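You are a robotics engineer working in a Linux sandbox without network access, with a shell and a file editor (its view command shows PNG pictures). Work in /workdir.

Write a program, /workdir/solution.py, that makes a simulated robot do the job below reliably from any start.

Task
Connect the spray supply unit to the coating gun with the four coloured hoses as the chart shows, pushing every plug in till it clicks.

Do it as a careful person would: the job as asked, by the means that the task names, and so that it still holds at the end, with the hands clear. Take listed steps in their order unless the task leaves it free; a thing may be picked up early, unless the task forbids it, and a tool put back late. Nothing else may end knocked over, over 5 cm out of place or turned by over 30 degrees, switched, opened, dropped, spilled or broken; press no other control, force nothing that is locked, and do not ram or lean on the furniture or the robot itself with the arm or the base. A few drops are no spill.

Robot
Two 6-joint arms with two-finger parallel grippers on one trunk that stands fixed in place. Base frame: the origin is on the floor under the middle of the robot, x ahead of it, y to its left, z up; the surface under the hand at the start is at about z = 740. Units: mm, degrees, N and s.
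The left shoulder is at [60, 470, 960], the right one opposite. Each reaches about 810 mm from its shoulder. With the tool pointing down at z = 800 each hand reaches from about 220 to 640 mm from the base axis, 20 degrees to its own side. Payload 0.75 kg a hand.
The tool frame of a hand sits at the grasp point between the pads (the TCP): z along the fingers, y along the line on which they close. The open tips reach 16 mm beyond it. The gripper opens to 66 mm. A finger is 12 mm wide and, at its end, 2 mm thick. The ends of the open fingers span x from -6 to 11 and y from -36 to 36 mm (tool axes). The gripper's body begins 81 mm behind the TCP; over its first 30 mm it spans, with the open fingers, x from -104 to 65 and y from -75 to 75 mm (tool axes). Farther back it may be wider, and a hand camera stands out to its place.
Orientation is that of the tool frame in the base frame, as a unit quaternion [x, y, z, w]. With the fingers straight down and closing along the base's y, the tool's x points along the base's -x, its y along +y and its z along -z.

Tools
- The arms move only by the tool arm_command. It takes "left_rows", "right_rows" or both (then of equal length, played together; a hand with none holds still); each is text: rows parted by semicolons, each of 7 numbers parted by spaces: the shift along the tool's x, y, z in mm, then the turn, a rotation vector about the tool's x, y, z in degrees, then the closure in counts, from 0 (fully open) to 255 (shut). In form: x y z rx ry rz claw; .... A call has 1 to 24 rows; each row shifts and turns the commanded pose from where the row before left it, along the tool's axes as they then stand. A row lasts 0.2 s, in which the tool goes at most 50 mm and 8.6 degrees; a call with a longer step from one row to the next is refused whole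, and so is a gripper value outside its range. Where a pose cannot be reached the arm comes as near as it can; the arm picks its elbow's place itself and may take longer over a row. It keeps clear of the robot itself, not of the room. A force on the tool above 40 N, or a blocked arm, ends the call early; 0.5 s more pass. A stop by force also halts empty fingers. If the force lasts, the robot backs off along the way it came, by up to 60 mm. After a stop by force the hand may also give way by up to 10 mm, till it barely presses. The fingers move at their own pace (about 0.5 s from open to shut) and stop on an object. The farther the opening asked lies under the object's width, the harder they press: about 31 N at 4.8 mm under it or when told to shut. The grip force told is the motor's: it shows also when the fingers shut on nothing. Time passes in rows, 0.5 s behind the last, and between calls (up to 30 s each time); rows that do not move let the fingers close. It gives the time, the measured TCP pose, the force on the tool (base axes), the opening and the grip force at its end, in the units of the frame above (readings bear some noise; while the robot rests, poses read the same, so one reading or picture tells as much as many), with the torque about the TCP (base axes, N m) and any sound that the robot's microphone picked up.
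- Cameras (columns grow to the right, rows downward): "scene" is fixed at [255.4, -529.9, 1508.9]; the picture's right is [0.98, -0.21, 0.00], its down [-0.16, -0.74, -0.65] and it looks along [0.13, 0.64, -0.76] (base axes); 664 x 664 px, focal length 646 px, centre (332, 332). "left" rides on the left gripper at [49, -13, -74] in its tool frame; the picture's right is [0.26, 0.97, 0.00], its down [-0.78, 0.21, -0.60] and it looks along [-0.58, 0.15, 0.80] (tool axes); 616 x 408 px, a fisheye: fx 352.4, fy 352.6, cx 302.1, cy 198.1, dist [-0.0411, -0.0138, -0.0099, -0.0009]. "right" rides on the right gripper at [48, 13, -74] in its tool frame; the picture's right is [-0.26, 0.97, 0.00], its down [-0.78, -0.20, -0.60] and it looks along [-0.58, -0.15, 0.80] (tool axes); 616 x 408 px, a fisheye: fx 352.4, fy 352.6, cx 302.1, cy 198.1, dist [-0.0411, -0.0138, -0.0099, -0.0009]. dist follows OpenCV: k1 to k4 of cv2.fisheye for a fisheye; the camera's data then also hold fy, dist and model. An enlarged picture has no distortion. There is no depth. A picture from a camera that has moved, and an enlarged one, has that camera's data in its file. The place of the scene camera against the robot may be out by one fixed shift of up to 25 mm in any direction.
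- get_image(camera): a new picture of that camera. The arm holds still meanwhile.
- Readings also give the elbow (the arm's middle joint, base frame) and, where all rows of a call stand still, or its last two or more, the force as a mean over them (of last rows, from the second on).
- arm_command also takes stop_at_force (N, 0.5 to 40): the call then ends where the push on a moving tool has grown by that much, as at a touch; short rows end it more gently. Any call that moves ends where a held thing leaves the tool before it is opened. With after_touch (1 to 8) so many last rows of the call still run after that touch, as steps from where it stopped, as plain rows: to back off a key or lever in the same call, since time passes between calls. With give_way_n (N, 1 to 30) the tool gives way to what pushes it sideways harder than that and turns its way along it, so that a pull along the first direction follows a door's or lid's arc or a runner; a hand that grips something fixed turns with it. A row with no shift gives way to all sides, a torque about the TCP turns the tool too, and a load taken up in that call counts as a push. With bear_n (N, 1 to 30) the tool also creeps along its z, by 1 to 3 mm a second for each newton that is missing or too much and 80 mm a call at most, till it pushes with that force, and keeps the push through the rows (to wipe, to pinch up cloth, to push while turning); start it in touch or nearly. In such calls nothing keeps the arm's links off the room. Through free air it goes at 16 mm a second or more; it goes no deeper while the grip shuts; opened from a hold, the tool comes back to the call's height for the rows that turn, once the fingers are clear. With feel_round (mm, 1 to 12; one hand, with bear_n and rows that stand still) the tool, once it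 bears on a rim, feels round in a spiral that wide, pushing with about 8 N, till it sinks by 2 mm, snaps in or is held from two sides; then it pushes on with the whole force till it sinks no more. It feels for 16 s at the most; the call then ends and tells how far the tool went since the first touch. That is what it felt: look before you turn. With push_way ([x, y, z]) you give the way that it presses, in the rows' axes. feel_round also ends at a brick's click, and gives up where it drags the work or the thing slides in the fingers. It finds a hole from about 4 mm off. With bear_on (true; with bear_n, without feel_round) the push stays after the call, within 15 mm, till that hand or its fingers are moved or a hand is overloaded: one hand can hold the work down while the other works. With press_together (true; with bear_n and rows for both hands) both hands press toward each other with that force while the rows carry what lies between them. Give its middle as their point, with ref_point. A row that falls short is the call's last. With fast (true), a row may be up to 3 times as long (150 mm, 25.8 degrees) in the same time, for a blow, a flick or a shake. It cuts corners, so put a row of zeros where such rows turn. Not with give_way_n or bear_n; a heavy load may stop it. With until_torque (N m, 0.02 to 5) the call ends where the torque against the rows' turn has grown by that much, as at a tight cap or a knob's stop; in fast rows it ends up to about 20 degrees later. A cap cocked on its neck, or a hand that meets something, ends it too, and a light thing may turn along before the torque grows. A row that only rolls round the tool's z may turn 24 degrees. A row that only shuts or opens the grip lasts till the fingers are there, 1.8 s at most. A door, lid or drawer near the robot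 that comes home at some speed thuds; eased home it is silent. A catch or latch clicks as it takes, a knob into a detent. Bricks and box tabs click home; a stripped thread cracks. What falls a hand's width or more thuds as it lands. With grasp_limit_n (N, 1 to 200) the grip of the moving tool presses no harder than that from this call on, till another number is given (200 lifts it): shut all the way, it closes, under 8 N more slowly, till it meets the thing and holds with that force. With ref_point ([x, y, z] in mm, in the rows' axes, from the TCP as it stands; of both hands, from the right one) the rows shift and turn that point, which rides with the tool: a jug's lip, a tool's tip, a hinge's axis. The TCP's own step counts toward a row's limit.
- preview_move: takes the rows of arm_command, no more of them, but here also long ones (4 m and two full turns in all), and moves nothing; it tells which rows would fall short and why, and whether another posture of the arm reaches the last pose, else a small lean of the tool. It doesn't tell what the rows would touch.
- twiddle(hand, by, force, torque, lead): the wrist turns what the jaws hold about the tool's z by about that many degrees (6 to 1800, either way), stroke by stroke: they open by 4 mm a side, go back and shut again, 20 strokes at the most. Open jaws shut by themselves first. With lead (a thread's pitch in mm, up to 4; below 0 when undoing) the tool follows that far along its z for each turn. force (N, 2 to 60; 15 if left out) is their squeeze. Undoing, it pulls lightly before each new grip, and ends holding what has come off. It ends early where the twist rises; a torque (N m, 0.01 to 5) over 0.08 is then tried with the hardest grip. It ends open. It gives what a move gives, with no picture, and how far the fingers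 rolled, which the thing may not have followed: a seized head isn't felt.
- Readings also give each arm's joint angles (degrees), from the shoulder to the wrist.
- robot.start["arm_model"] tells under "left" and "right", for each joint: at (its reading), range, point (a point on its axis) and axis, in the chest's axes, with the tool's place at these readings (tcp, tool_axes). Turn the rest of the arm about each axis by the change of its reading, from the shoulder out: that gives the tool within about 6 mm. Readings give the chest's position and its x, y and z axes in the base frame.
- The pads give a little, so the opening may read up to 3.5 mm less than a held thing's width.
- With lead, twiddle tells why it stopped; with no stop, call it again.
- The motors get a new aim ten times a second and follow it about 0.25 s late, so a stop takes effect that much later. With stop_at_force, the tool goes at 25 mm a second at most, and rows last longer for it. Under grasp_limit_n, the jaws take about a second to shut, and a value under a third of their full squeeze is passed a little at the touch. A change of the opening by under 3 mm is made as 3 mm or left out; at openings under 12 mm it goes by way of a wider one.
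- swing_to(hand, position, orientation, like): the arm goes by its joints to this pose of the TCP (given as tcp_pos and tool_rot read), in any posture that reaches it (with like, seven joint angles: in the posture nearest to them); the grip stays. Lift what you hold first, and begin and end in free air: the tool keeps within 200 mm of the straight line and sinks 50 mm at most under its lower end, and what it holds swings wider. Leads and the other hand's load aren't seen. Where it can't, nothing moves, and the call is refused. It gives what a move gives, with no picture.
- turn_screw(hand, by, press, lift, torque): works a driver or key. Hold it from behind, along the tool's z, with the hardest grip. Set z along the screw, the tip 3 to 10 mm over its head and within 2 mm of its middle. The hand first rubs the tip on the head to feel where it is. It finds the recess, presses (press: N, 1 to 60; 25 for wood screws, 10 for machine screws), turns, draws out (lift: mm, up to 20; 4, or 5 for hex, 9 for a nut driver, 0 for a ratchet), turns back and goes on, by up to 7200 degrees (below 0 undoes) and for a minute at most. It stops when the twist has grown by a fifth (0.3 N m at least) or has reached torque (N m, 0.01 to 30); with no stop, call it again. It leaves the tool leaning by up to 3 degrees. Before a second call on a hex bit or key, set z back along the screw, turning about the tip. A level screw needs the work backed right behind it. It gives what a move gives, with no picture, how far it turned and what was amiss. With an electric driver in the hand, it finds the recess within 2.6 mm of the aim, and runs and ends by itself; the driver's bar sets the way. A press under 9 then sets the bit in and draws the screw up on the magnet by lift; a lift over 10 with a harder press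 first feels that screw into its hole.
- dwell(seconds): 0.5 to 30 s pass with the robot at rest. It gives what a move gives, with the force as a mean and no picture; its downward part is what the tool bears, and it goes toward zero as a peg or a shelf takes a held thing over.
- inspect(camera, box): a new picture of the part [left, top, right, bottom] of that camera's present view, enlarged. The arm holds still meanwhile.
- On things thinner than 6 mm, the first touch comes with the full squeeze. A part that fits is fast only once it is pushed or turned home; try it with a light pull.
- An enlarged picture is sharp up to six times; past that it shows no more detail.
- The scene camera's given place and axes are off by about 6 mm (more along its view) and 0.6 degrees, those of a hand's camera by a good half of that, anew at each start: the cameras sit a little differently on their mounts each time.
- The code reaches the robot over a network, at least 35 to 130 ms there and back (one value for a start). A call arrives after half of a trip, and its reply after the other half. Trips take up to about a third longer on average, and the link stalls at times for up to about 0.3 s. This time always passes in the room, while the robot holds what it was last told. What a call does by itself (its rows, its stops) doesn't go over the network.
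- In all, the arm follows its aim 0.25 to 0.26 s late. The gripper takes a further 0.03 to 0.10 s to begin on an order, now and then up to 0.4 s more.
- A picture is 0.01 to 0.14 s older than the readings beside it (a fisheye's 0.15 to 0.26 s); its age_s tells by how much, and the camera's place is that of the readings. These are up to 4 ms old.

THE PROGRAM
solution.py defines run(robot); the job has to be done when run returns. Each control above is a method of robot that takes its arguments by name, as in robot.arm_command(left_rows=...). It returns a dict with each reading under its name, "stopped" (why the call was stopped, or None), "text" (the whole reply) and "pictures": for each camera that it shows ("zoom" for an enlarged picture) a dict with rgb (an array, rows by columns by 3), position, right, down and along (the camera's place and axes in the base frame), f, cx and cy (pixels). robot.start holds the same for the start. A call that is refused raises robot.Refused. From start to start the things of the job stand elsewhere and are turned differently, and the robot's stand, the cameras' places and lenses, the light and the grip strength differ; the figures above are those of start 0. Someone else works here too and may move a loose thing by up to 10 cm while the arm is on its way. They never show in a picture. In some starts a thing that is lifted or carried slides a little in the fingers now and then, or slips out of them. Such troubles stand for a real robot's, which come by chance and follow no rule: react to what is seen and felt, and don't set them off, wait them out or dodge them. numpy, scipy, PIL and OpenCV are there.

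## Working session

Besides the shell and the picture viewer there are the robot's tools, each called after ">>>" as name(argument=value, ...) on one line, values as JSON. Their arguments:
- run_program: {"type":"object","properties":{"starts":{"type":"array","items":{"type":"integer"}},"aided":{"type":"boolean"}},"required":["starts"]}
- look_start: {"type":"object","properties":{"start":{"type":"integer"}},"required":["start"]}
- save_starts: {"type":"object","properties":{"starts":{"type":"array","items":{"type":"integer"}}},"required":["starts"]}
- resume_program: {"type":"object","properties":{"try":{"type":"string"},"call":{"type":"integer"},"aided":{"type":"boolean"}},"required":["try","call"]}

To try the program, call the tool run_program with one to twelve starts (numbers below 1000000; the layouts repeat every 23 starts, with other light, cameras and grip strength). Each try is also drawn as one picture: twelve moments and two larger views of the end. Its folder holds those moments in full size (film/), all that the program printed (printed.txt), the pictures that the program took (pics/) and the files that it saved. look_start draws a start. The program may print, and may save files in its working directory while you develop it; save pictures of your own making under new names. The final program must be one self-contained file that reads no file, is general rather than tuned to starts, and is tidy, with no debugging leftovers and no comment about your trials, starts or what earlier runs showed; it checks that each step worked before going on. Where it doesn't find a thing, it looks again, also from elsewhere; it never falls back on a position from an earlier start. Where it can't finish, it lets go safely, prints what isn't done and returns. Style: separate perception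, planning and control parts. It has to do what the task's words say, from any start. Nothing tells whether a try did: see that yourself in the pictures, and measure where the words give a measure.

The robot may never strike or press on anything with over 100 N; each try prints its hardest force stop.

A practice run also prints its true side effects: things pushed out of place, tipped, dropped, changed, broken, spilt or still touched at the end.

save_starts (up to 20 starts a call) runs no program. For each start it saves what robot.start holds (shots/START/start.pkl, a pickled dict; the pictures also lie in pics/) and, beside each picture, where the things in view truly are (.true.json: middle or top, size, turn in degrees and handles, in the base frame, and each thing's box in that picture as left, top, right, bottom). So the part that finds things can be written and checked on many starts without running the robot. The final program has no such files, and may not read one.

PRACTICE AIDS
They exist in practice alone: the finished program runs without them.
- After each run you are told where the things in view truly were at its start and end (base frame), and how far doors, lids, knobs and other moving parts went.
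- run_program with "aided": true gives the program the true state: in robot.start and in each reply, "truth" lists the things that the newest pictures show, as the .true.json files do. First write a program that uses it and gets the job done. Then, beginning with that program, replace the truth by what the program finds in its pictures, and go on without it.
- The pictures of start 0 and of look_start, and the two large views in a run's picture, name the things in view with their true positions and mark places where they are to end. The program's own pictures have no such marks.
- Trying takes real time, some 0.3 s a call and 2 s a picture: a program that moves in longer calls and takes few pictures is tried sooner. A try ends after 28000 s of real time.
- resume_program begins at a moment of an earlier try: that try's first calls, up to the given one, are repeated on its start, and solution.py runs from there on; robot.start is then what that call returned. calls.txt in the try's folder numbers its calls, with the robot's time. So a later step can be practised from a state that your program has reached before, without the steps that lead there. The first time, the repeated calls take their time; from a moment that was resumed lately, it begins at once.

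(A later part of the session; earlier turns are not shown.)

```bash
cd /workdir; cat parts/20_plan.py parts/30_arm.py
```

```text
# ======================================================================================================
# Planning
# ======================================================================================================

def tool_axes(yaw, pitch, roll=0.0):
    """The tool's orientation. At yaw 0 a held plug points ahead; pitch leans the fingertips that way."""
    angles = np.stack(np.broadcast_arrays(yaw, roll, np.negative(pitch)), -1)
    return Rotation.from_euler('ZXY', angles, degrees=True).as_matrix() * [-1, 1, -1]


def body_room(hands):
    """How far the hand stays from where the robot would stop it to spare its own stand."""
    stand = Box(np.array([-400, -700, 0.0]), np.array([125, 700, 810.0]))
    return (stand.distance(hands.place(np.array([[-16, 0, -117.0], [-12, 0, -39]]))) - [128, 95]).min(-1)


class Chain:
    """The joints of one arm."""
    MOVING = [0, 1, 3, 4, 5, 6]
    MARGIN = np.array([8, 5, 8, 8, 8, 4])
    LONGEST_REACH = 580.0  # from the shoulder to the wrist; farther out, friction swamps the force reading
    SHORTEST_REACH = 205.0
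    HAND_LENGTH = 200.0

    def __init__(self, start, side):
        model = start['arm_model'][side]
        chest = Pose(np.array(start['chest position'], float), np.array(start['chest axes'], float).T)
        self.side = side
        self.outward = 1 if side == 'left' else -1
        self.rest = np.array(model['at'], float)[self.MOVING]
        self.limits = np.array(model['range'], float)[self.MOVING]
        self.points = chest.place(np.array(model['point'], float)[self.MOVING])
        self.axes = unit_vector(np.array(model['axis'], float)[self.MOVING] @ chest.R.T)
        self.tool = chest @ Pose(np.array(model['tcp'], float),
                                 Rotation.from_matrix(np.transpose(model['tool_axes'])).as_matrix())
        self.shoulder = np.array([60, self.outward * 470, 960.0])
        self.limits[4, 0] = 7  # a straight wrist has no hold on the tool's way
        self.given = self

    def corrected(self, errors):
        """The chain as it truly is: errors holds those of the six joints' zeros, and the tool's shift and turn."""
        true = copy.copy(self.given)
        true.rest = self.given.rest - errors[:6]
        true.tool = self.given.tool @ Pose(errors[6:9], turn(errors[9:]))
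        return true

    def forward(self, joints):
        """The tool's pose, and how it changes with each joint."""
        link, axes, points = Pose(np.zeros(3)), [], []
        for axis, point, angle in zip(self.axes, self.points, np.radians(joints - self.rest)):
            axes.append(link.R @ axis)
            points.append(link.place(point))
            swing = cv2.Rodrigues(axis * angle)[0]
            link = link @ Pose(point - swing @ point, swing)
        tool = link @ self.tool
        return tool, np.hstack([np.cross(axes, tool.p - np.array(points)), self.HAND_LENGTH * np.array(axes)]).T

    def solve(self, pose, joints):
        """The joint angles for a pose, nearest to the given ones, and by how much they miss it."""
        for _ in range(25):
            tool, slopes = self.forward(joints)
            error = np.r_[pose.p - tool.p, self.HAND_LENGTH * cv2.Rodrigues(pose.R @ tool.R.T)[0].ravel()]
            miss = np.linalg.norm(error)
            if miss < 0.01:
                break
            step = slopes.T @ np.linalg.solve(slopes @ slopes.T + min(4 * miss, 400) * np.eye(6), error)
            joints = joints + np.degrees(step) * min(1, 0.3 / np.abs(step).max())
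        return joints, miss

    def angles(self, pose):
        """Yaw, pitch and roll of the tool, with the yaw in the range that this wrist can turn through."""
        yaw, roll, pitch = Rotation.from_matrix(pose.R * [-1, 1, -1]).as_euler('ZXY', degrees=True)
        lowest = -180 - 40 * self.outward
        return np.array([(yaw - lowest) % 360 + lowest, -pitch, roll])

    def between(self, start, end, stride):
        """Poses from start to end, at most a stride and 7 degrees apart."""
        first, last = self.angles(start), self.angles(end)
        count = int(max(np.linalg.norm(end.p - start.p) / stride, np.abs(last - first).sum() / 7)) + 1
        return [Pose(start.p + (end.p - start.p) * part, tool_axes(*(first + (last - first) * part)))
                for part in np.arange(1, count + 1) / count]

    def stretch(self, pose):
        return np.linalg.norm(pose.p - self.HAND_LENGTH * pose.R[..., 2] - self.shoulder, axis=-1)

    def strain(self, hands):
        """A cost for poses near the ends of the arm's range."""
        stretch = self.stretch(hands)
        return (0.04 * np.clip(stretch - 525, 0, None) + 0.1 * np.clip(30 - body_room(hands), 0, None)
                + 100 * ((stretch > self.LONGEST_REACH - 5) | (stretch < self.SHORTEST_REACH) | (body_room(hands) < 3)))

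    def reaches(self, pose):
        if not self.SHORTEST_REACH < self.stretch(pose) < self.LONGEST_REACH:
            return False
        joints = self.rest
        for waypoint in self.between(self.tool, pose, 1e3)[::-6][::-1]:
            joints, miss = self.solve(waypoint, joints)
        return (miss < 1 and body_room(self.given.forward(joints)[0]) > 12
                and np.all((joints > self.limits[:, 0] + self.MARGIN) & (joints < self.limits[:, 1] - self.MARGIN)))


def hand_points(opening):
    """Points on the fingers, the rail, the camera and the motor, in the tool frame."""
    parts = [grid([-26, 0, 26], np.linspace(-76, 76, 17), [-72, -102]),
             grid([-45, -70, -95, -120], [-30, 0, 30], [-90, -140]),
             grid([45, 68], [-28, 0, 28], [-68, -100]),
             grid([-42, 42], [-42, 42], [-130, -165, -200])]
    for height in (0, 4, 9, 16, 24, 34, 44, 54, 64, 74):
        rise = min(height, 64)
        outer = opening / 2 + 2 + min(0.44 * height, 25)
        parts.append(grid(np.linspace(TIP_X[0] - 1 - 0.38 * rise, TIP_X[1] + 1 + 0.34 * rise, 3),
                          [-outer, -opening / 2, opening / 2, outer], [TIP_Z - height]))
    return np.vstack(parts)


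def clearance(hands, opening, boxes):
    """How far the hand stays from the boxes, in each of a stack of poses. Errors grow from the tips up."""
    points = hand_points(opening)
    doubt = 0.03 * (TIP_Z - points[:, 2])
    placed = hands.place(points)
    return np.min([np.full(len(placed), 100.0)] + [(box.distance(placed) - doubt).min(-1) for box in boxes], axis=0)


def stacked(poses):
    return Pose(np.array([pose.p for pose in poses]), np.array([pose.R for pose in poses]))


def backed(hand, by):
    return hand.shifted(-by * hand.R[:, 2])


def viewpoint(chain, mount, target, distance, ways, boxes):
    """The first pose of these (yaw, pitch) that the arm reaches, with the target between the fingers; or None."""
    for yaw, pitch in ways:
        axes = tool_axes(yaw, pitch)
        hand = Pose(target - axes @ mount.place(distance * Z_AXIS), axes)
        if hand.p[2] > TABLE + 70 and clearance(stacked([hand]), FULL_OPENING, boxes) > 20 and chain.reaches(hand):
            return hand
    return None


def inward(chain, pitch, yaws=(0, 15, 30, 45, 60)):
    """Ways to look at something from the front, turning ever more to the other arm's side."""
    return [(-yaw * chain.outward, pitch + lean) for yaw in yaws for lean in (0, 12, -12, 24)]


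def downward(heading):
    """Ways to look down at something, the steepest first, turned as near as may be to the heading."""
    return sorted(itertools.product(range(-120, 121, 30), (-10, 2, 14, 26)),
                  key=lambda way: way[1] + 0.1 * abs(way[0] - heading))


def route(chain, start, goal, opening, boxes):
    """Waypoints from start to goal: straight if they are close, otherwise up, over and down."""
    wanted = min(12, clearance(stacked([start, goal]), opening, boxes).min() - 1)
    near = np.linalg.norm(goal.p - start.p) < 60 and np.abs(chain.angles(goal) - chain.angles(start)).max() < 30
    for height in [0] * int(near) + [TABLE + 100, TABLE + 130, TABLE + 160]:
        ends = [end.shifted(-unit_vector(end.R[:, 2] - Z_AXIS) * 1.03 * max(height - end.p[2], 0)) for end in (start, goal)]
        stops = [start, *ends, goal]
        path = [pose for a, b in zip(stops, stops[1:]) for pose in chain.between(a, b, 12)]
        if clearance(stacked(path), opening, boxes).min() >= wanted:
            break
    return [stop for stop, last in zip(stops[1:], stops) if stop is goal or np.linalg.norm(stop.p - last.p) > 1]


def plug_box(socket):
    return Box(socket - [SEAT + PLUG_HALF, HEX_RADIUS, HEX_RADIUS], socket + [0, HEX_RADIUS, HEX_RADIUS])


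@dataclass(frozen=True)
class Grasp:
    """A way to take a lying plug: by its hexagon, or by its hose right behind the ferrule."""
    skew: float
    pitch: float
    roll: float
    along: float
    opening: float

    @property
    def on_hose(self):
        return self.along < -PLUG_HALF

    @property
    def width(self):
        return 8.0 if self.on_hose else 18.0

    @cached_property
    def hand(self):
        """The hand's pose in the plug's frame as the fingers meet it, with their tips just over the table."""
        axes = tool_axes(self.skew, self.pitch, self.roll)
        pad = np.array([np.mean(TIP_X), 0, TIP_Z])
        corners = grid(TIP_X, [-self.width / 2 - 1, self.width / 2 + 1], [TIP_Z]) - pad
        depth = ((corners @ axes.T)[:, 2].min() + 7.8) / -axes[2, 2]
        return Pose(self.along * X_AXIS - axes @ (pad - depth * Z_AXIS), axes)

    @cached_property
    def depth(self):
        return TIP_Z - self.hand.local(self.along * X_AXIS)[2]

    @cached_property
    def upright(self):
        """The hand's pose in the plug's frame once the plug lies square in the fingers, and they stand level."""
        hand = replace(self, skew=180 * (self.skew == 180)).hand
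        return Pose(np.zeros(3), turn([-np.degrees(np.arctan(hand.R[2, 1] / hand.R[1, 1])), 0, 0])) @ hand

    @property
    def rise(self):
        """How much farther back a rolled hand has to stay while its fingers are open."""
        return (self.opening - self.width) / 2 * np.tan(np.radians(abs(self.roll)))


def either_way(*values):
    return sorted({sign * value for value in values for sign in (1, -1)})


USUAL_GRASP = Grasp(0, 26, 0, -3, 28)
PLUGGING_GRASPS = [Grasp(*values) for values in itertools.product(
    either_way(0, 10, 20), (22, 15, 30, 38), either_way(0, 10, 18), (-3, -7, 2), (28, 22))]
SHIFTING_GRASPS = [Grasp(*values) for values in itertools.chain(
    itertools.product((0, 15, -15, 180), either_way(0, 15), either_way(0, 15, 25), either_way(0, 7), (26, 22)),
    itertools.product((0, 15, -15, 180), either_way(0, 15), either_way(0, 20, 30, 38), (-31,), (15,)))]


def grasp_costs(grasps, plug, obstacles, boxes):
    """The hand's pose for each grasp, and a cost that grows with the risk of missing or of touching something."""
    level = lying(plug.p, plug.heading)
    hands = level @ stacked([backed(grasp.hand, grasp.rise) for grasp in grasps])
    costs = np.array([abs(grasp.skew) % 180 * (0.3 if grasp.opening < 25 else 0.12) + 0.08 * abs(grasp.roll)
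                      + 2 * max((3 if grasp.on_hose else 5.5) - grasp.depth, 0) ** 2 + (grasp.opening < 25) + 2 * (grasp.skew == 180)
                      + 3 * grasp.on_hose for grasp in grasps])
    openings = np.array([grasp.opening for grasp in grasps])
    for opening in set(openings):
        some = openings == opening
        chosen = Pose(hands.p[some], hands.R[some])
        room = clearance(chosen, opening, boxes)
        costs[some] += 0.25 * np.clip(7 - room, 0, None) ** 2
        local = np.einsum('gpi,gij->gpj', obstacles - chosen.p[:, None], chosen.R)
        local[..., 1] = np.abs(local[..., 1])
        normals, offsets = (np.delete(part, 1, 0) for part in finger_planes(opening, 1, 1.0))
        costs[some] += 0.5 * (offsets - local @ normals.T).min(-1, initial=3).clip(0).sum(1)
    return hands, costs


def plugging_pose(grip, socket, roll, short=0.0, lean=(0, 0)):
    """The hand's pose that holds the plug in the socket, or so much short of it; grip is the hand in the plug's frame.

    A plug jams when it is a few degrees askew. Its tip is raised a little, since the push will lower it;
    lean raises it further and turns it to the left.
    """
    axes = turn([0, -2 - lean[0], lean[1]])
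    return Pose(socket - short * X_AXIS, axes) @ Pose(-SEAT * X_AXIS, turn([roll, 0, 0])) @ grip


def best_roll(chain, grip, socket, boxes):
    """The roll about the plug's axis that suits the arm best for plugging, and its cost."""
    upright = -chain.angles(grip)[2]
    leans = np.arange(-40, 41, 5.0)
    hands = stacked([plugging_pose(grip, socket, upright + lean) for lean in leans])
    costs = 0.0015 * leans ** 2 + 1.3 * chain.strain(hands) + 0.25 * np.clip(5 - clearance(hands, 24, boxes), 0, None) ** 2
    return upright + leans[costs.argmin()], costs.min()


@dataclass(frozen=True, eq=False)
class Plan:
    side: str
    grasp: Grasp
    hand: Pose
    cost: float
    plugs_in: bool


def cheapest(chain, grasps, hands, costs, plugs_in):
    costs = costs + chain.strain(hands)
    return [Plan(chain.side, grasps[k], Pose(hands.p[k], hands.R[k]), costs[k], plugs_in)
            for k in np.argsort(costs)[:150] if costs[k] < 80]


def plugging_plans(chain, plug, obstacles, socket, boxes):
    """Grasps with which this arm might take the plug and push it into the socket."""
    hands, costs = grasp_costs(PLUGGING_GRASPS, plug, obstacles, boxes)
    plugging = {}
    for k, grasp in enumerate(PLUGGING_GRASPS):
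        key = grasp.pitch, grasp.along
        if key not in plugging:
            held = replace(grasp, skew=0, pitch=grasp.pitch - plug.tilt, roll=0)
            plugging[key] = (best_roll(chain, held.hand, socket, boxes)[1] + 0.06 * abs(held.pitch - 22)
                             + 0.15 * abs(held.along + 3))
        costs[k] += plugging[key]
    return cheapest(chain, PLUGGING_GRASPS, hands, costs, True)


def shifting_plans(chain, plug, obstacles, boxes):
    """Grasps with which this arm might move the plug to a better place."""
    hands, costs = grasp_costs(SHIFTING_GRASPS, plug, obstacles, boxes)
    costs += [0.05 * abs(grasp.pitch) + 0.1 * abs(grasp.along) * (not grasp.on_hose) for grasp in SHIFTING_GRASPS]
    return cheapest(chain, SHIFTING_GRASPS, hands, costs, False)


@dataclass(eq=False)
class Link:
    """One end of a hose, and the socket that it belongs in."""
    colour: str
    unit: str
    index: int
    socket: np.ndarray
    place: np.ndarray  # where its plug was last seen, or is first looked for
    other: 'Link' = None
    plug: Pose = None
    done: bool = False
    tries: int = 0
    shifts: int = 0
    handicaps: dict = field(default_factory=lambda: {'left': 0.0, 'right': 0.0})

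    def __str__(self):
        return f'{self.colour} hose to socket {self.index + 1} of the {self.unit} unit'

    @property
    def outward(self):
        return OUTWARD[self.unit]

    @property
    def in_socket(self):
        return self.plug is not None and self.plug.p[2] > SOCKET_Z - 15

    def covers(self, place):
        """Whether the hose, once plugged in, hangs over the place."""
        angles = np.radians(np.arange(0, 91, 10))
        bow = self.socket[:2] - np.c_[36 + 165 * np.sin(angles), self.outward * 130 * (1 - np.cos(angles))]
        return np.linalg.norm(bow - place[:2], axis=1).min() < 45


def lateness(link, links):
    """The link with the least lateness goes next.

    Hoses near the table's edge go first and are finished at once, before others can sweep them off it.
    No hose should come to hang over a plug that is still to be taken.
    """
    buried = sum(link.covers(each.place) for each in links if each is not link and not each.done)
    cost = link.place[0] + 250 * buried + 150 * max(link.tries - link.shifts - 1, 0)
    if link.other.done:
        return cost - 150
    dragged = np.array([link.other.place[0], link.socket[1] - link.outward * (HOSE_LENGTH - 65)])
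    return cost + 0.4 * abs(dragged[1] - link.other.place[1]) + 250 * any(each.covers(dragged) for each in links if each.done)


def plan_spot(chains, carrier, link, grasp, view, boxes):
    """A clear place that the carrier reaches with the link's plug, and from which an arm can plug it in; or None.

    The place lies well away from the table's edge, and where the hose is drawn out rather than pushed into a bow.
    """
    plug, socket = link.plug, link.socket
    heading = link.outward * np.clip((link.outward * plug.heading + 90) % 360 - 90, 55, 90)
    places = grid(socket[0] - np.arange(70, 170, 15), plug.p[1] + np.arange(-200, 201, 20), [TABLE + HEX_RADIUS])
    points = places[:, None] + grid(np.arange(-30, 31, 4), np.arange(-24, 25, 4), [-3]) @ turn([0, 0, heading]).T
    covered = np.max([sample(image, view.project(points)) for image in view.colours.values()], axis=0)
    beyond = link.outward * (places[:, 1] - socket[1])
    costs = (60 * np.where(view.shows(points), covered, 0.12).mean(1) + 0.015 * np.linalg.norm(places - plug.p, axis=1)
             + 0.1 * np.clip(beyond - max(abs(plug.p[1] - socket[1]), 100), 0, None) + 0.03 * np.clip(60 - beyond, 0, None)
             + link.other.done * 0.3 * np.clip(np.linalg.norm(places - link.other.socket, axis=1) - 440, 0, None))
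    spots = [lying(place, heading) for place in places]
    hands, next_hands = (stacked([spot @ hand for spot in spots]) for hand in (grasp.upright, USUAL_GRASP.hand))
    costs += carrier.strain(hands) + 100 * (clearance(hands, grasp.opening, boxes) < 10)
    pluggers = [chain for chain in chains if best_roll(chain, USUAL_GRASP.hand, socket, [])[1] < 50]
    costs += np.min([chain.strain(next_hands) for chain in pluggers or chains], axis=0).clip(0, 20)
    costs += 0.3 * np.clip(15 - clearance(next_hands, USUAL_GRASP.opening, boxes), 0, None)
    for k in np.argsort(costs)[:80]:
        hand = spots[k] @ grasp.upright
        if costs[k] < 100 and carrier.reaches(hand) and carrier.reaches(backed(hand, 70)):
            return spots[k]
    return None


# ======================================================================================================
# Control
# ======================================================================================================

class Setback(Exception):
    """A step did not work out."""


def pose_in(reply, side):
    return Pose(np.array(reply[f'{side}_tcp_pos'], float), Rotation.from_quat(reply[f'{side}_tool_rot']).as_matrix())


def camera_in(picture):
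    axes = np.transpose([picture['right'], picture['down'], picture['along']])
    return Pose(np.array(picture['position'], float), Rotation.from_matrix(axes).as_matrix())


class Lags:
    """How far each joint trails its command: by a sag, and by friction against the way it last went."""

    def __init__(self):
        self.values = np.array([[0, -0.45, 0.05, 0, 0, 0], [0.22, 1.15, 0.5, 0.22, 0.22, 0.2]]).T
        self.doubts = np.tile(np.diag([0.3, 0.15]) ** 2, (6, 1, 1))

    def expected(self, ways):
        return self.values[:, 0] + ways * self.values[:, 1]

    def learn(self, seen, ways, travel):
        """A Kalman filter for each joint."""
        self.doubts += np.diag([0.02, 0.008]) ** 2 * (1 + travel / 3)
        for k in np.flatnonzero(ways):
            slope = np.array([1, ways[k]])
            gain = self.doubts[k] @ slope / (slope @ self.doubts[k] @ slope + 0.1 ** 2)
            self.values[k] += gain * np.clip(seen[k] - slope @ self.values[k], -1, 1)
            self.doubts[k] -= np.outer(gain, slope @ self.doubts[k])
        self.values[:, 1] = self.values[:, 1].clip(0.05)


class Arm:
    """One arm with its gripper and camera. Poses are the true ones, as far as the bench knows them."""
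    STIFFNESS = np.array([2.8, 2.8, 2.8, 1.5, 2.4, 2.8])  # of the joints, in N m per degree

    def __init__(self, robot, side, bench):
        self.robot, self.side, self.bench = robot, side, bench
        self.lags = Lags()
        self.sounds = []
        self.take_in(robot.start)
        self.command, self.asked_opening = self.read, FULL_OPENING
        self.given_mount = self.mount = self.read.inverse() @ camera_in(robot.start['pictures'][side])

    @property
    def chain(self):
        return self.bench.chains[self.side]

    @property
    def pose(self):
        return self.chain.forward(self.joints)[0]

    def command_for(self, joints):
        return self.chain.given.forward(joints)[0]

    def take_in(self, reply):
        self.read = pose_in(reply, self.side)
        self.joints = self.chain.given.solve(self.read, np.array(reply[f'{self.side}_joint angles'])[Chain.MOVING])[0]
        self.opening = reply[f'{self.side}_opening']
        self.force = np.array(reply[f'{self.side}_force'])
        self.stopped = reply['stopped']
        self.sounds += re.findall(r'heard: (.*)', reply['text'])

    def view_of(self, picture):
        joints = self.chain.given.solve(camera_in(picture) @ self.given_mount.inverse(), self.joints)[0]
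        return View(picture, self.chain.forward(joints)[0], self.mount, self.opening, joints)

    def look(self, points=None):
        """A new picture; with points, an enlarged one of the part that holds them."""
        if points is None:
            return self.view_of(self.robot.get_image(camera=self.side)['pictures'][self.side])
        whole = View(self.robot.start['pictures'][self.side], self.pose, self.mount, self.opening)
        pixels, size = whole.project(points), np.array(whole.rgb.shape[1::-1])
        half = np.clip(np.ptp(pixels, axis=0).max() / 2, 52, size.min() / 2 - 1)
        middle = np.clip((pixels.min(0) + pixels.max(0)) / 2, half, size - half)
        box = [int(value) for value in (*(middle - half), *(middle + half))]
        return self.view_of(self.robot.inspect(camera=self.side, box=box)['pictures']['zoom'])

    def rows(self, start, commands, longest=45.0, widest=8.3):
        claw = round(255 * (1 - self.asked_opening / FULL_OPENING))
        rows = []
        for before, command in zip([start, *commands], commands):
            step = before.inverse() @ command
            count = int(max(np.linalg.norm(step.p) / longest, np.linalg.norm(turn_of(step.R)) / widest)) + 1
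            part = turn_of(step.R) / count
            rows += [' '.join(f'{value:.3f}' for value in (*step.p @ turn(k * part) / count, *part)) + f' {claw}'
                     for k in range(count)]
        return rows

    def send(self, commands):
        """Commands these poses, a row each, and holds the last for one more."""
        rows, self.command = self.rows(self.command, [*commands, commands[-1]]), commands[-1]
        for first in range(0, len(rows), 24):
            self.take_in(self.robot.arm_command(**{f'{self.side}_rows': ';'.join(rows[first:first + 24])}))
            if self.stopped:
                self.command = self.read
                return

    def course(self, stops, stride):
        """The commands that take the hand through these poses: each joint is led by as much as it is going to trail.

        Also returns each joint's last angle, and how far it goes since it last turns back.
        """
        stops, joints = [self.pose, *stops], self.joints
        runs, commands = np.zeros(6), []
        for pose in (pose for a, b in zip(stops, stops[1:]) for pose in self.chain.between(a, b, stride)):
            last, (joints, _) = joints, self.chain.solve(pose, joints)
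            step = joints - last
            runs = np.where(step * runs >= 0, runs + step, np.where(np.abs(step) > 0.04, step, runs))
            commands.append(self.command_for(joints + self.lags.expected(np.sign(runs) * (np.abs(runs) > 0.04))))
        return commands, joints, runs

    def can_go(self, *stops):
        """Whether the robot would let the hand get to the last of these poses."""
        commands = self.course(stops, 60.0)[0]
        rows = self.rows(self.command, commands[::-(len(commands) // 20 + 1)][::-1], 500, 90)
        return not re.search(rf'row {len(rows)}\b', self.robot.preview_move(**{f'{self.side}_rows': ';'.join(rows)})['text'])

    def move(self, *stops, stride=30.0):
        before = self.joints
        commands, joints, runs = self.course(stops, stride)
        self.send(commands)
        if self.stopped:
            raise Setback(f'the {self.side} arm was stopped: {self.stopped}')
        ways = np.sign(runs) * (np.abs(runs) > 0.04)
        seen = self.chain.given.solve(self.command, joints)[0] - self.joints
        if np.abs(seen - self.lags.expected(ways)).max() > 2.5:
            self.relax()
            if np.linalg.norm(self.pose.p - stops[-1].p) > 25:
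                raise Setback(f'the {self.side} arm did not get to its place')
            return
        moved, direct = self.joints - before, np.abs(joints - before - runs) < 0.01
        went = np.where(direct & (np.abs(moved) > 0.06), np.sign(moved), ways * (direct | (np.abs(runs) > 0.5)))
        self.lags.learn(seen, went, np.abs(moved).sum())

    def reach(self, pose, within, point=np.zeros(3)):
        """Goes slowly to the pose, and corrects till the point (in the tool frame) is that near its place."""
        for _ in range(4):
            self.move(pose, stride=10.0)
            miss = np.linalg.norm(self.pose.place(point) - pose.place(point))
            if miss < within:
                return
        if miss > within + 3:
            raise Setback(f'the {self.side} arm did not get to its place')

    def push(self, pose, point, force):
        """Aims at the pose, pushes the point (in the tool frame) ahead with the force for a moment, and eases off."""
        joints = self.chain.solve(pose, self.joints)[0]
        slopes = self.chain.forward(joints)[1]
        ways = np.clip(3000 * np.linalg.pinv(slopes)[:, 0], -1, 1) * np.sign(force)
        levers = slopes[0] + np.cross(slopes[3:].T, pose.R @ point)[:, 0] / Chain.HAND_LENGTH
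        pressing = self.command_for(joints + self.lags.expected(ways) + levers / 1000 * force / self.STIFFNESS)
        self.send([pressing] * 4 + [self.command_for(joints + self.lags.expected(0))])

    def travel(self, goal, boxes):
        self.move(*route(self.chain, self.pose, goal, max(self.opening, self.asked_opening), boxes))

    def grip(self, opening):
        self.asked_opening = opening
        self.send([self.command] * 2)

    def relax(self):
        """Takes the push off the joints."""
        self.send([self.command_for(self.joints + self.lags.expected(0))])

    def heard(self, sound):
        return any(sound in each for each in self.sounds)
```

```bash
cd /workdir; cat parts/40_job.py
```

```text
class Job:
    MOST_TRIES = 7
    PUSHES = ((17, (0, 0)), (20, (0, 0)), (20, (2, 0)), (20, (0, 2)), (20, (0, -2)), (20, (-2, 0)), (24, (0, 0)))  # N, lean

    def __init__(self, robot):
        self.robot = robot
        self.bench = Bench(robot.start)
        self.arms = {side: Arm(robot, side, self.bench) for side in ('left', 'right')}
        self.parked = set()
        self.links = []

    # ----- The room that the arms share

    def boxes(self):
        return self.bench.boxes() + [plug_box(link.socket) for link in self.links if link.done]

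    def park(self, arm):
        if arm.side not in self.parked:
            arm.travel(Pose(np.array([270, 500 * arm.chain.outward, 990.0]), tool_axes(0, 0)), self.boxes())
            self.parked.add(arm.side)

    def use(self, side):
        """The arm on this side, with the other one out of its way."""
        self.park(self.arms['left' if side == 'right' else 'right'])
        self.parked.discard(side)
        return self.arms[side]

    def look_at(self, side, target, distance, ways):
        """A picture of the target, from the first of these ways that the arm reaches; or None."""
        hand = viewpoint(self.arms[side].chain, self.arms[side].mount, target, distance, ways, self.boxes())
        if hand is None:
            return None
        arm = self.use(side)
        arm.asked_opening = FULL_OPENING
        arm.travel(hand, self.boxes())
        return arm.look()

    def overlook(self, target, distance, pitch):
        """A picture of the target from the front, by the handier arm if it can take one; or None."""
        sides = sorted(self.arms, key=lambda side: (np.linalg.norm(self.arms[side].chain.shoulder - target)
                                                    + 120 * (side in self.parked)))
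        views = (self.look_at(side, target, distance, inward(self.arms[side].chain, pitch)) for side in sides)
        return next(filter(None, views), None)

    # ----- Finding things

    def find_unit(self, side, unit):
        """Finds the unit's sockets from above and from the front, which also shows how the hand truly lies."""
        arm = self.arms[side]
        views = [arm.view_of(self.robot.start['pictures'][side])]
        arm.mount = measure_mount(views)
        row = socket_row(arm.view_of(views[0].picture), unit)
        first = np.array([480, 230 if unit == 'supply' else 0, SOCKET_Z])
        targets = [first + shift * Y_AXIS for shift in (0, 110, -110, 220, -220, 55, -55, 165, -165, 0)]
        for target in targets:
            view = self.look_at(side, row.mean(0) if len(row) else target, 340, inward(arm.chain, 0))
            if view is not None:
                views.append(view)
                arm.mount = measure_mount(views)
                view = arm.view_of(view.picture)
            seen, row = len(row), [] if view is None else socket_row(view, unit)
            if len(row) == 4:
                self.bench.add_rings(side, view, unit, range(4), sharpened(view, row, unit))
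                return self.calibrate(side, unit)
            if len(row) < seen:
                row = []
        raise Setback(f'the sockets of the {unit} unit were not found')

    def calibrate(self, side, unit):
        """Sights the unit's sockets from several ways, which shows how the arm's joints truly stand."""
        for distance, pitch, yaws in ((215, 25, (0, 15, 30)), (240, 10, (60, 45, 30)), (240, 10, (-55, -40, -25, -10))):
            view = self.look_at(side, self.bench.socket(unit, 1.5), distance, inward(self.arms[side].chain, pitch, yaws))
            if view is not None:
                indices, rings = known_rings(view, self.bench.socket(unit, np.arange(4)))
                if len(rings) > 1:
                    self.bench.add_rings(side, view, unit, indices, sharpened(view, rings, unit))

    def read_labels(self, side, unit):
        """Pictures of the labels above the unit's sockets."""
        arm, labels = self.arms[side], {}
        areas = np.array([label_points(self.bench.socket(unit, index), unit) for index in range(4)])
        for aside in (15, 60, -60, 110, -110):
            target = self.bench.socket(unit, 1.5) + [0, aside * arm.chain.outward, 20]
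            if self.look_at(side, target, 310, inward(arm.chain, 20)):
                view = arm.look(areas.reshape(-1, 3))
                labels = {index: printed(view, area) for index, area in enumerate(areas) if view.shows(area).all()} | labels
            if len(labels) == len(areas):
                return [labels[index] for index in sorted(labels)]
        raise Setback(f'the labels of the {unit} unit could not be read')

    def read_chart(self, side, unit):
        """For each hose colour, the index of its socket on the unit."""
        labels = self.read_labels(side, unit)
        around = target = self.bench.socket(unit, 1.5) + [215, 0, 110]
        other = 'left' if side == 'right' else 'right'
        for hand, distance, aside in ((side, 400, 0), (side, 400, 0), (other, 400, 0), (side, 460, 50),
                                      (side, 340, -50), (other, 460, -50), (other, 340, 50)):
            view = self.look_at(hand, target + aside * Y_AXIS, distance, inward(self.arms[hand].chain, 12))
            fields = chart_fields(view, unit, around) if view else {}
            if fields:
                points = np.reshape(list(fields.values()), (-1, 3))
                target = points.mean(0)
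            if len(fields) == len(VIVID) and (column := read_column(self.arms[hand].look(points), fields, labels)):
                return column
        raise Setback(f'the chart could not be read for the {unit} unit')

    def note_plugs(self, view, links):
        """Gives each plug in the view to the open link of its colour that expects one nearest to it."""
        face = min(x for x, _ in self.bench.middles.values())
        for colour in {link.colour for link in links}:
            ends = [link for link in self.links if link.colour == colour and not link.done]
            found = find_plugs(view, colour, self.boxes(), lambda places: np.abs(places[:, 0] - face + 120) < 190)
            found += [each for end in ends if end.tries for each in find_in_socket(view, colour, end.socket, self.boxes())]
            for plug, _ in sorted(found, key=lambda each: each[1]):
                link = min(ends, key=lambda end: np.linalg.norm(end.place - plug.p))
                if link in links:
                    link.plug = plug
        for link in links:
            link.place = link.place if link.plug is None else link.plug.p

    def survey(self, links):
        """Looks over the table till the plugs of these links are found, the likeliest places first."""
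        (face, left), (_, right) = self.bench.middles['supply'], self.bench.middles['gun']
        for pitch, start in ((-18, 235), (0, 300)):
            targets = [np.array([face - 110, y, TABLE]) for y in np.arange(left + start, right - 430, -130)]
            while targets and (missing := [link for link in links if link.plug is None]):
                target = targets.pop(np.argmin([min(abs(link.place[1] - y) for link in missing) for _, y, _ in targets]))
                view = self.overlook(target, 330, pitch)
                if view is not None:
                    self.note_plugs(view, missing)

    # ----- Taking a plug

    def plan(self, link, obstacles):
        """How to take the link's plug: to plug it in, or else to lay it where that is easier."""
        boxes, plans = self.boxes(), []
        for arm in self.arms.values():
            plans += plugging_plans(arm.chain, link.plug, obstacles, link.socket, boxes)
            plans += shifting_plans(arm.chain, link.plug, obstacles, boxes)
        variety = np.random.default_rng(link.tries).uniform(0, 2 * (link.tries - link.shifts - 1), len(plans))
        costs = {plan: plan.cost + extra + 2 * (plan.side in self.parked) + (0 if plan.plugs_in else 9 + 6 * link.shifts)
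                 for plan, extra in zip(plans, variety)}
        while costs:
            plan = min(costs, key=lambda each: costs[each] + link.handicaps[each.side])
            del costs[plan]
            arm, above = self.arms[plan.side], backed(plan.hand, 70)
            if arm.chain.reaches(plan.hand) and arm.chain.reaches(above):
                if plan.side in self.parked or arm.can_go(above, backed(plan.hand, -4)):
                    return plan
                link.handicaps[plan.side] += 1.5
        raise Setback('there is no way to take the plug')

    def examine(self, link, plan):
        """Measures the link's plug from above, with the hand that is to take it. Returns the picture."""
        view = self.look_at(plan.side, link.plug.p, 195, downward(self.arms[plan.side].chain.angles(plan.hand)[0]))
        if view is None:
            link.handicaps[plan.side] += 10
            raise Setback('the plug cannot be seen from close by')
        link.plug = None
        self.note_plugs(view, [link])
        if link.plug is None:
            raise Setback('the plug is no longer where it was seen')
        self.measure(self.arms[plan.side].look(round_plug(link.plug, 20)), link, [3, 3, 1.5, 6, 5])
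        return view

    def measure(self, view, link, spread):
        """Sharpens what is known of the plug's pose, if its outline is clear."""
        plug, support, match = fit_plug(view, link.colour, link.plug, spread, self.bench.boxes())
        if support > 0.45 and match > 0.3:
            link.plug, link.place = plug, plug.p
        elif best_match(view, link.colour, link.plug, [1.5, 1.5, 1, 2, 2, 0.1])[1] < 0.35:
            link.plug = None
            raise Setback('the plug is not where it was expected')

    def pick(self, arm, link, grasp):
        """Takes the plug and lifts it. Returns the hand's pose in the plug's frame."""
        def hand():
            return lying(link.plug.p, link.plug.heading) @ grasp.hand

        arm.asked_opening = grasp.opening
        arm.move(*route(arm.chain, arm.pose, backed(hand(), 70), grasp.opening + 10, self.boxes()), backed(hand(), 36))
        self.measure(arm.look(round_plug(link.plug, 20)), link, [3, 3, 2.5, 2.5, 3])
        arm.reach(backed(hand(), 18), 2.0)
        arm.reach(backed(hand(), grasp.rise), 2.2)
        if grasp.rise > 0.8:
            arm.grip(grasp.width + 1)
            arm.move(hand())
        grip = replace(grasp, skew=0, pitch=grasp.pitch - link.plug.tilt, roll=0).hand
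        stuck, link.plug = link.in_socket, None
        arm.grip(0)
        self.check_hold(arm, grasp.on_hose)
        if stuck:
            self.pull_out(arm, grip)
        else:
            arm.move(backed(arm.pose, 55))
        self.check_hold(arm, grasp.on_hose)
        return grip

    @staticmethod
    def check_hold(arm, on_hose=False):
        low, high = (2.5, 9) if on_hose else (12, 19.5)
        if not low < arm.opening < high:
            raise Setback(f'the fingers are {arm.opening:.0f} mm apart, so they do not hold the plug')

    def held(self, view, link, grip):
        """The hand's pose in the frame of the plug that it holds, as the view shows it."""
        plug, support, match = fit_plug(view, link.colour, view.hand @ grip.inverse(), [4, 0.7, 3, 3, 8])
        if support < 0.4:
            raise Setback('the plug has moved too far in the fingers')
        axis = plug.R[:, 0]
        side = unit_vector(np.cross(axis, view.hand.R[:, 2]))
        return Pose(plug.p, np.c_[axis, side, np.cross(axis, side)]).inverse() @ view.hand

    def put_down(self, arm, link, spot, grasp):
        hand = backed(spot @ grasp.upright, 4)
        arm.travel(backed(hand, 30), self.boxes())
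        arm.reach(hand, 3.0)
        link.place = spot.p
        self.let_go(arm, grasp.opening)

    def let_go(self, arm, opening):
        arm.grip(opening)
        arm.move(backed(arm.pose, 70))

    # ----- Plugging in

    def sight(self, arm, link, socket, grip, within):
        """A picture of the held plug before its socket, the hold on the plug, and a test for what the plug hides."""
        self.check_hold(arm)
        around = socket + grid([0], [-1, 1], [-1, 1]) * (within + 13)
        view = arm.look(np.vstack([around, round_plug(arm.pose @ grip.inverse(), 5)]))
        grip = self.held(view, link, grip)
        return view, grip, behind_plug(view, view.hand @ grip.inverse())

    def find_socket(self, arm, link, grip, roll):
        """Carries the plug to its socket. Returns the socket's place and the hold on the plug, as one picture shows them."""
        expected = link.socket
        for aside in (5, -7, 17):
            arm.travel(plugging_pose(grip, expected - aside * Y_AXIS * arm.chain.outward, roll, 45), self.boxes())
            view, grip, hidden = self.sight(arm, link, expected, grip, 16)
            for guess in find_rings(view, expected, (26, 26), hidden):
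                socket, support = fit_ring(view, guess, RING_RADIUS[link.unit], [6, 6, 6], hidden)
                if support > 0.3 and np.abs(guess - expected).max() <= 16:
                    return socket, grip
        raise Setback('the socket was not seen')

    def choose_roll(self, arm, link, grip):
        roll, cost = best_roll(arm.chain, grip, link.socket, self.boxes())
        if cost > 26:
            raise Setback('the plug lies badly in the fingers')
        return roll

    def plug_in(self, arm, link, grip):
        grip = self.held(arm.look(round_plug(arm.pose @ grip.inverse(), 8)), link, grip)
        roll = self.choose_roll(arm, link, grip)
        socket, grip = self.find_socket(arm, link, grip, roll)
        for _ in range(3):
            arm.move(plugging_pose(grip, socket, roll, 28), stride=10.0)
            view, grip, hidden = self.sight(arm, link, socket, grip, 6)
            self.choose_roll(arm, link, grip)
            ring, support = max((fit_ring(view, socket + shift, RING_RADIUS[link.unit], [3, 6, 6], hidden)
                                 for shift in grid([0], [0, -2, 2], [0, -2, 2])), key=lambda fit: fit[1])
            socket = ring if support > 0.35 else socket
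            if self.push_home(arm, grip, socket, roll):
                link.done, link.place, link.other.plug = True, link.socket, None
                return self.let_go(arm, 26)
            self.check_hold(arm)
            self.pull_out(arm, grip)
        raise Setback('the plug did not click in')

    def push_home(self, arm, grip, socket, roll):
        """Sets the plug's tip into the socket and pushes, wiggling it if need be. Returns whether it clicked."""
        plug = grip.local(np.zeros(3))

        def short():
            return socket[0] - SEAT - arm.pose.place(plug)[0]

        arm.move(plugging_pose(grip, socket, roll, 15), stride=5.0)
        arm.move(plugging_pose(grip, socket, roll, 6.5), stride=3.0)
        arm.sounds.clear()
        if short() > 10:
            arm.push(plugging_pose(grip, socket, roll, 5), plug, 6)
        for force, lean in self.PUSHES:
            if arm.heard('snap') or not -1 < short() < 10:
                break
            arm.push(plugging_pose(grip, socket, roll, 2, lean), plug, force)
        return arm.heard('snap')

    @staticmethod
    def pull_out(arm, grip):
        """Draws the held plug straight out of the socket."""
        out = arm.pose.shifted(-20 * X_AXIS)
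        for force in (2, 10, 18, 26):
            arm.push(out, grip.local(np.zeros(3)), -force)
            if arm.pose.p[0] < out.p[0] + 10:
                return
        raise Setback('the plug sticks in the socket')

    # ----- The whole job

    def prepare(self, link):
        """Finds the link's plug, and settles on a plan with the hand that has looked at it last. Returns both."""
        if link.plug is None:
            self.survey([link])
        if link.plug is None:
            raise Setback('the plug was not found')
        plan = self.plan(link, np.zeros((0, 3)))
        for _ in range(3):
            side, view = plan.side, self.examine(link, plan)
            plan = self.plan(link, clutter(view, link.colour, link.plug, self.boxes()))
            if plan.side == side:
                return plan, view
        raise Setback('neither hand can take the plug')

    def connect(self, link):
        plan, view = self.prepare(link)
        arm = self.arms[plan.side]
        if not plan.plugs_in:
            link.shifts += 1
            table = np.array([link.socket[0] - 110, link.place[1], TABLE])
            view = self.look_at(plan.side, table, 330, inward(arm.chain, -18)) or view
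        spot = plan_spot(self.bench.chains.values(), arm.chain, link, plan.grasp, view, self.boxes())
        if spot is None and not plan.plugs_in:
            link.handicaps[plan.side] += 3
            raise Setback('there is no better place for the plug')
        spot = spot or lying([*link.place[:2], TABLE + HEX_RADIUS], link.plug.heading)
        try:
            grip = self.pick(arm, link, plan.grasp)
            if plan.plugs_in:
                self.plug_in(arm, link, grip)
            else:
                self.put_down(arm, link, spot, plan.grasp)
                link.plug = spot
        except Setback:
            self.recover(arm, link, spot, plan.grasp)
            raise

    def recover(self, arm, link, spot, grasp):
        """Lays down what the hand holds, and takes the hand up."""
        if arm.asked_opening == 0 and arm.opening > 2 and arm.pose.p[2] > TABLE + 35:
            with suppress(Setback):
                arm.move(arm.pose.shifted(-np.clip(arm.pose.p[0] - link.socket[0] + 50, 0, 40) * X_AXIS))
                return self.put_down(arm, link, spot, grasp)
        if not link.done:
            link.place = np.array([*arm.pose.p[:2], TABLE])
        self.let_go(arm, grasp.opening)

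    def lay_out(self, columns):
        """Makes the links from the chart's columns, which give for each unit and colour the index of a socket."""
        for colour in columns['supply']:
            ends = [Link(colour, unit, column[colour], self.bench.socket(unit, column[colour]),
                         self.bench.socket(unit, 1.5) + [-110, 130 * OUTWARD[unit], -50]) for unit, column in columns.items()]
            ends[0].other, ends[1].other = ends[::-1]
            self.links += ends

    def open_links(self):
        return [link for link in self.links if not link.done and link.tries < self.MOST_TRIES]

    def connect_all(self):
        while links := self.open_links():
            link = min(links, key=lambda each: lateness(each, self.links))
            link.tries += 1
            try:
                self.connect(link)
            except Setback as setback:
                print(f'{link}: {setback}')

    def check(self, unit):
        """Looks whether the unit's plugs are still home. One that no picture shows level with the others is open again."""
        doubtful = plugged = [link for link in self.links if link.done and link.unit == unit]
        for pitch, aside in ((0, 0), (15, 50), (15, -50), (-12, 0)):
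            view = doubtful and self.overlook(self.bench.socket(unit, 1.5) + [-SEAT, aside, 0], 290, pitch)
            if view:
                gaps = {link: stand_out(view, link.colour, link.socket, self.bench.boxes()) for link in plugged}
                usual = np.median([0] + [gap for gap in gaps.values() if gap < np.inf])
                doubtful = [link for link in doubtful if gaps[link] > usual + 3]
        for link in doubtful:
            print(f'{link}: the plug is no longer home')
            link.done = False

    def work(self):
        columns = {}
        for side, unit in (('left', 'supply'), ('right', 'gun')):
            self.find_unit(side, unit)
            columns[unit] = self.read_chart(side, unit)
        self.lay_out(columns)
        for unit in ('gun', 'supply'):
            self.survey([link for link in self.links if link.unit == unit])
        while self.open_links():
            self.connect_all()
            for unit in columns:
                self.check(unit)


def run(robot):
    job = Job(robot)
    try:
        job.work()
    except Setback as setback:
        print(f'Given up: {setback}')
    for arm in job.arms.values():
        job.park(arm)
    for link in job.links:
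        if not link.done:
            print(f'Not done: {link}')
```

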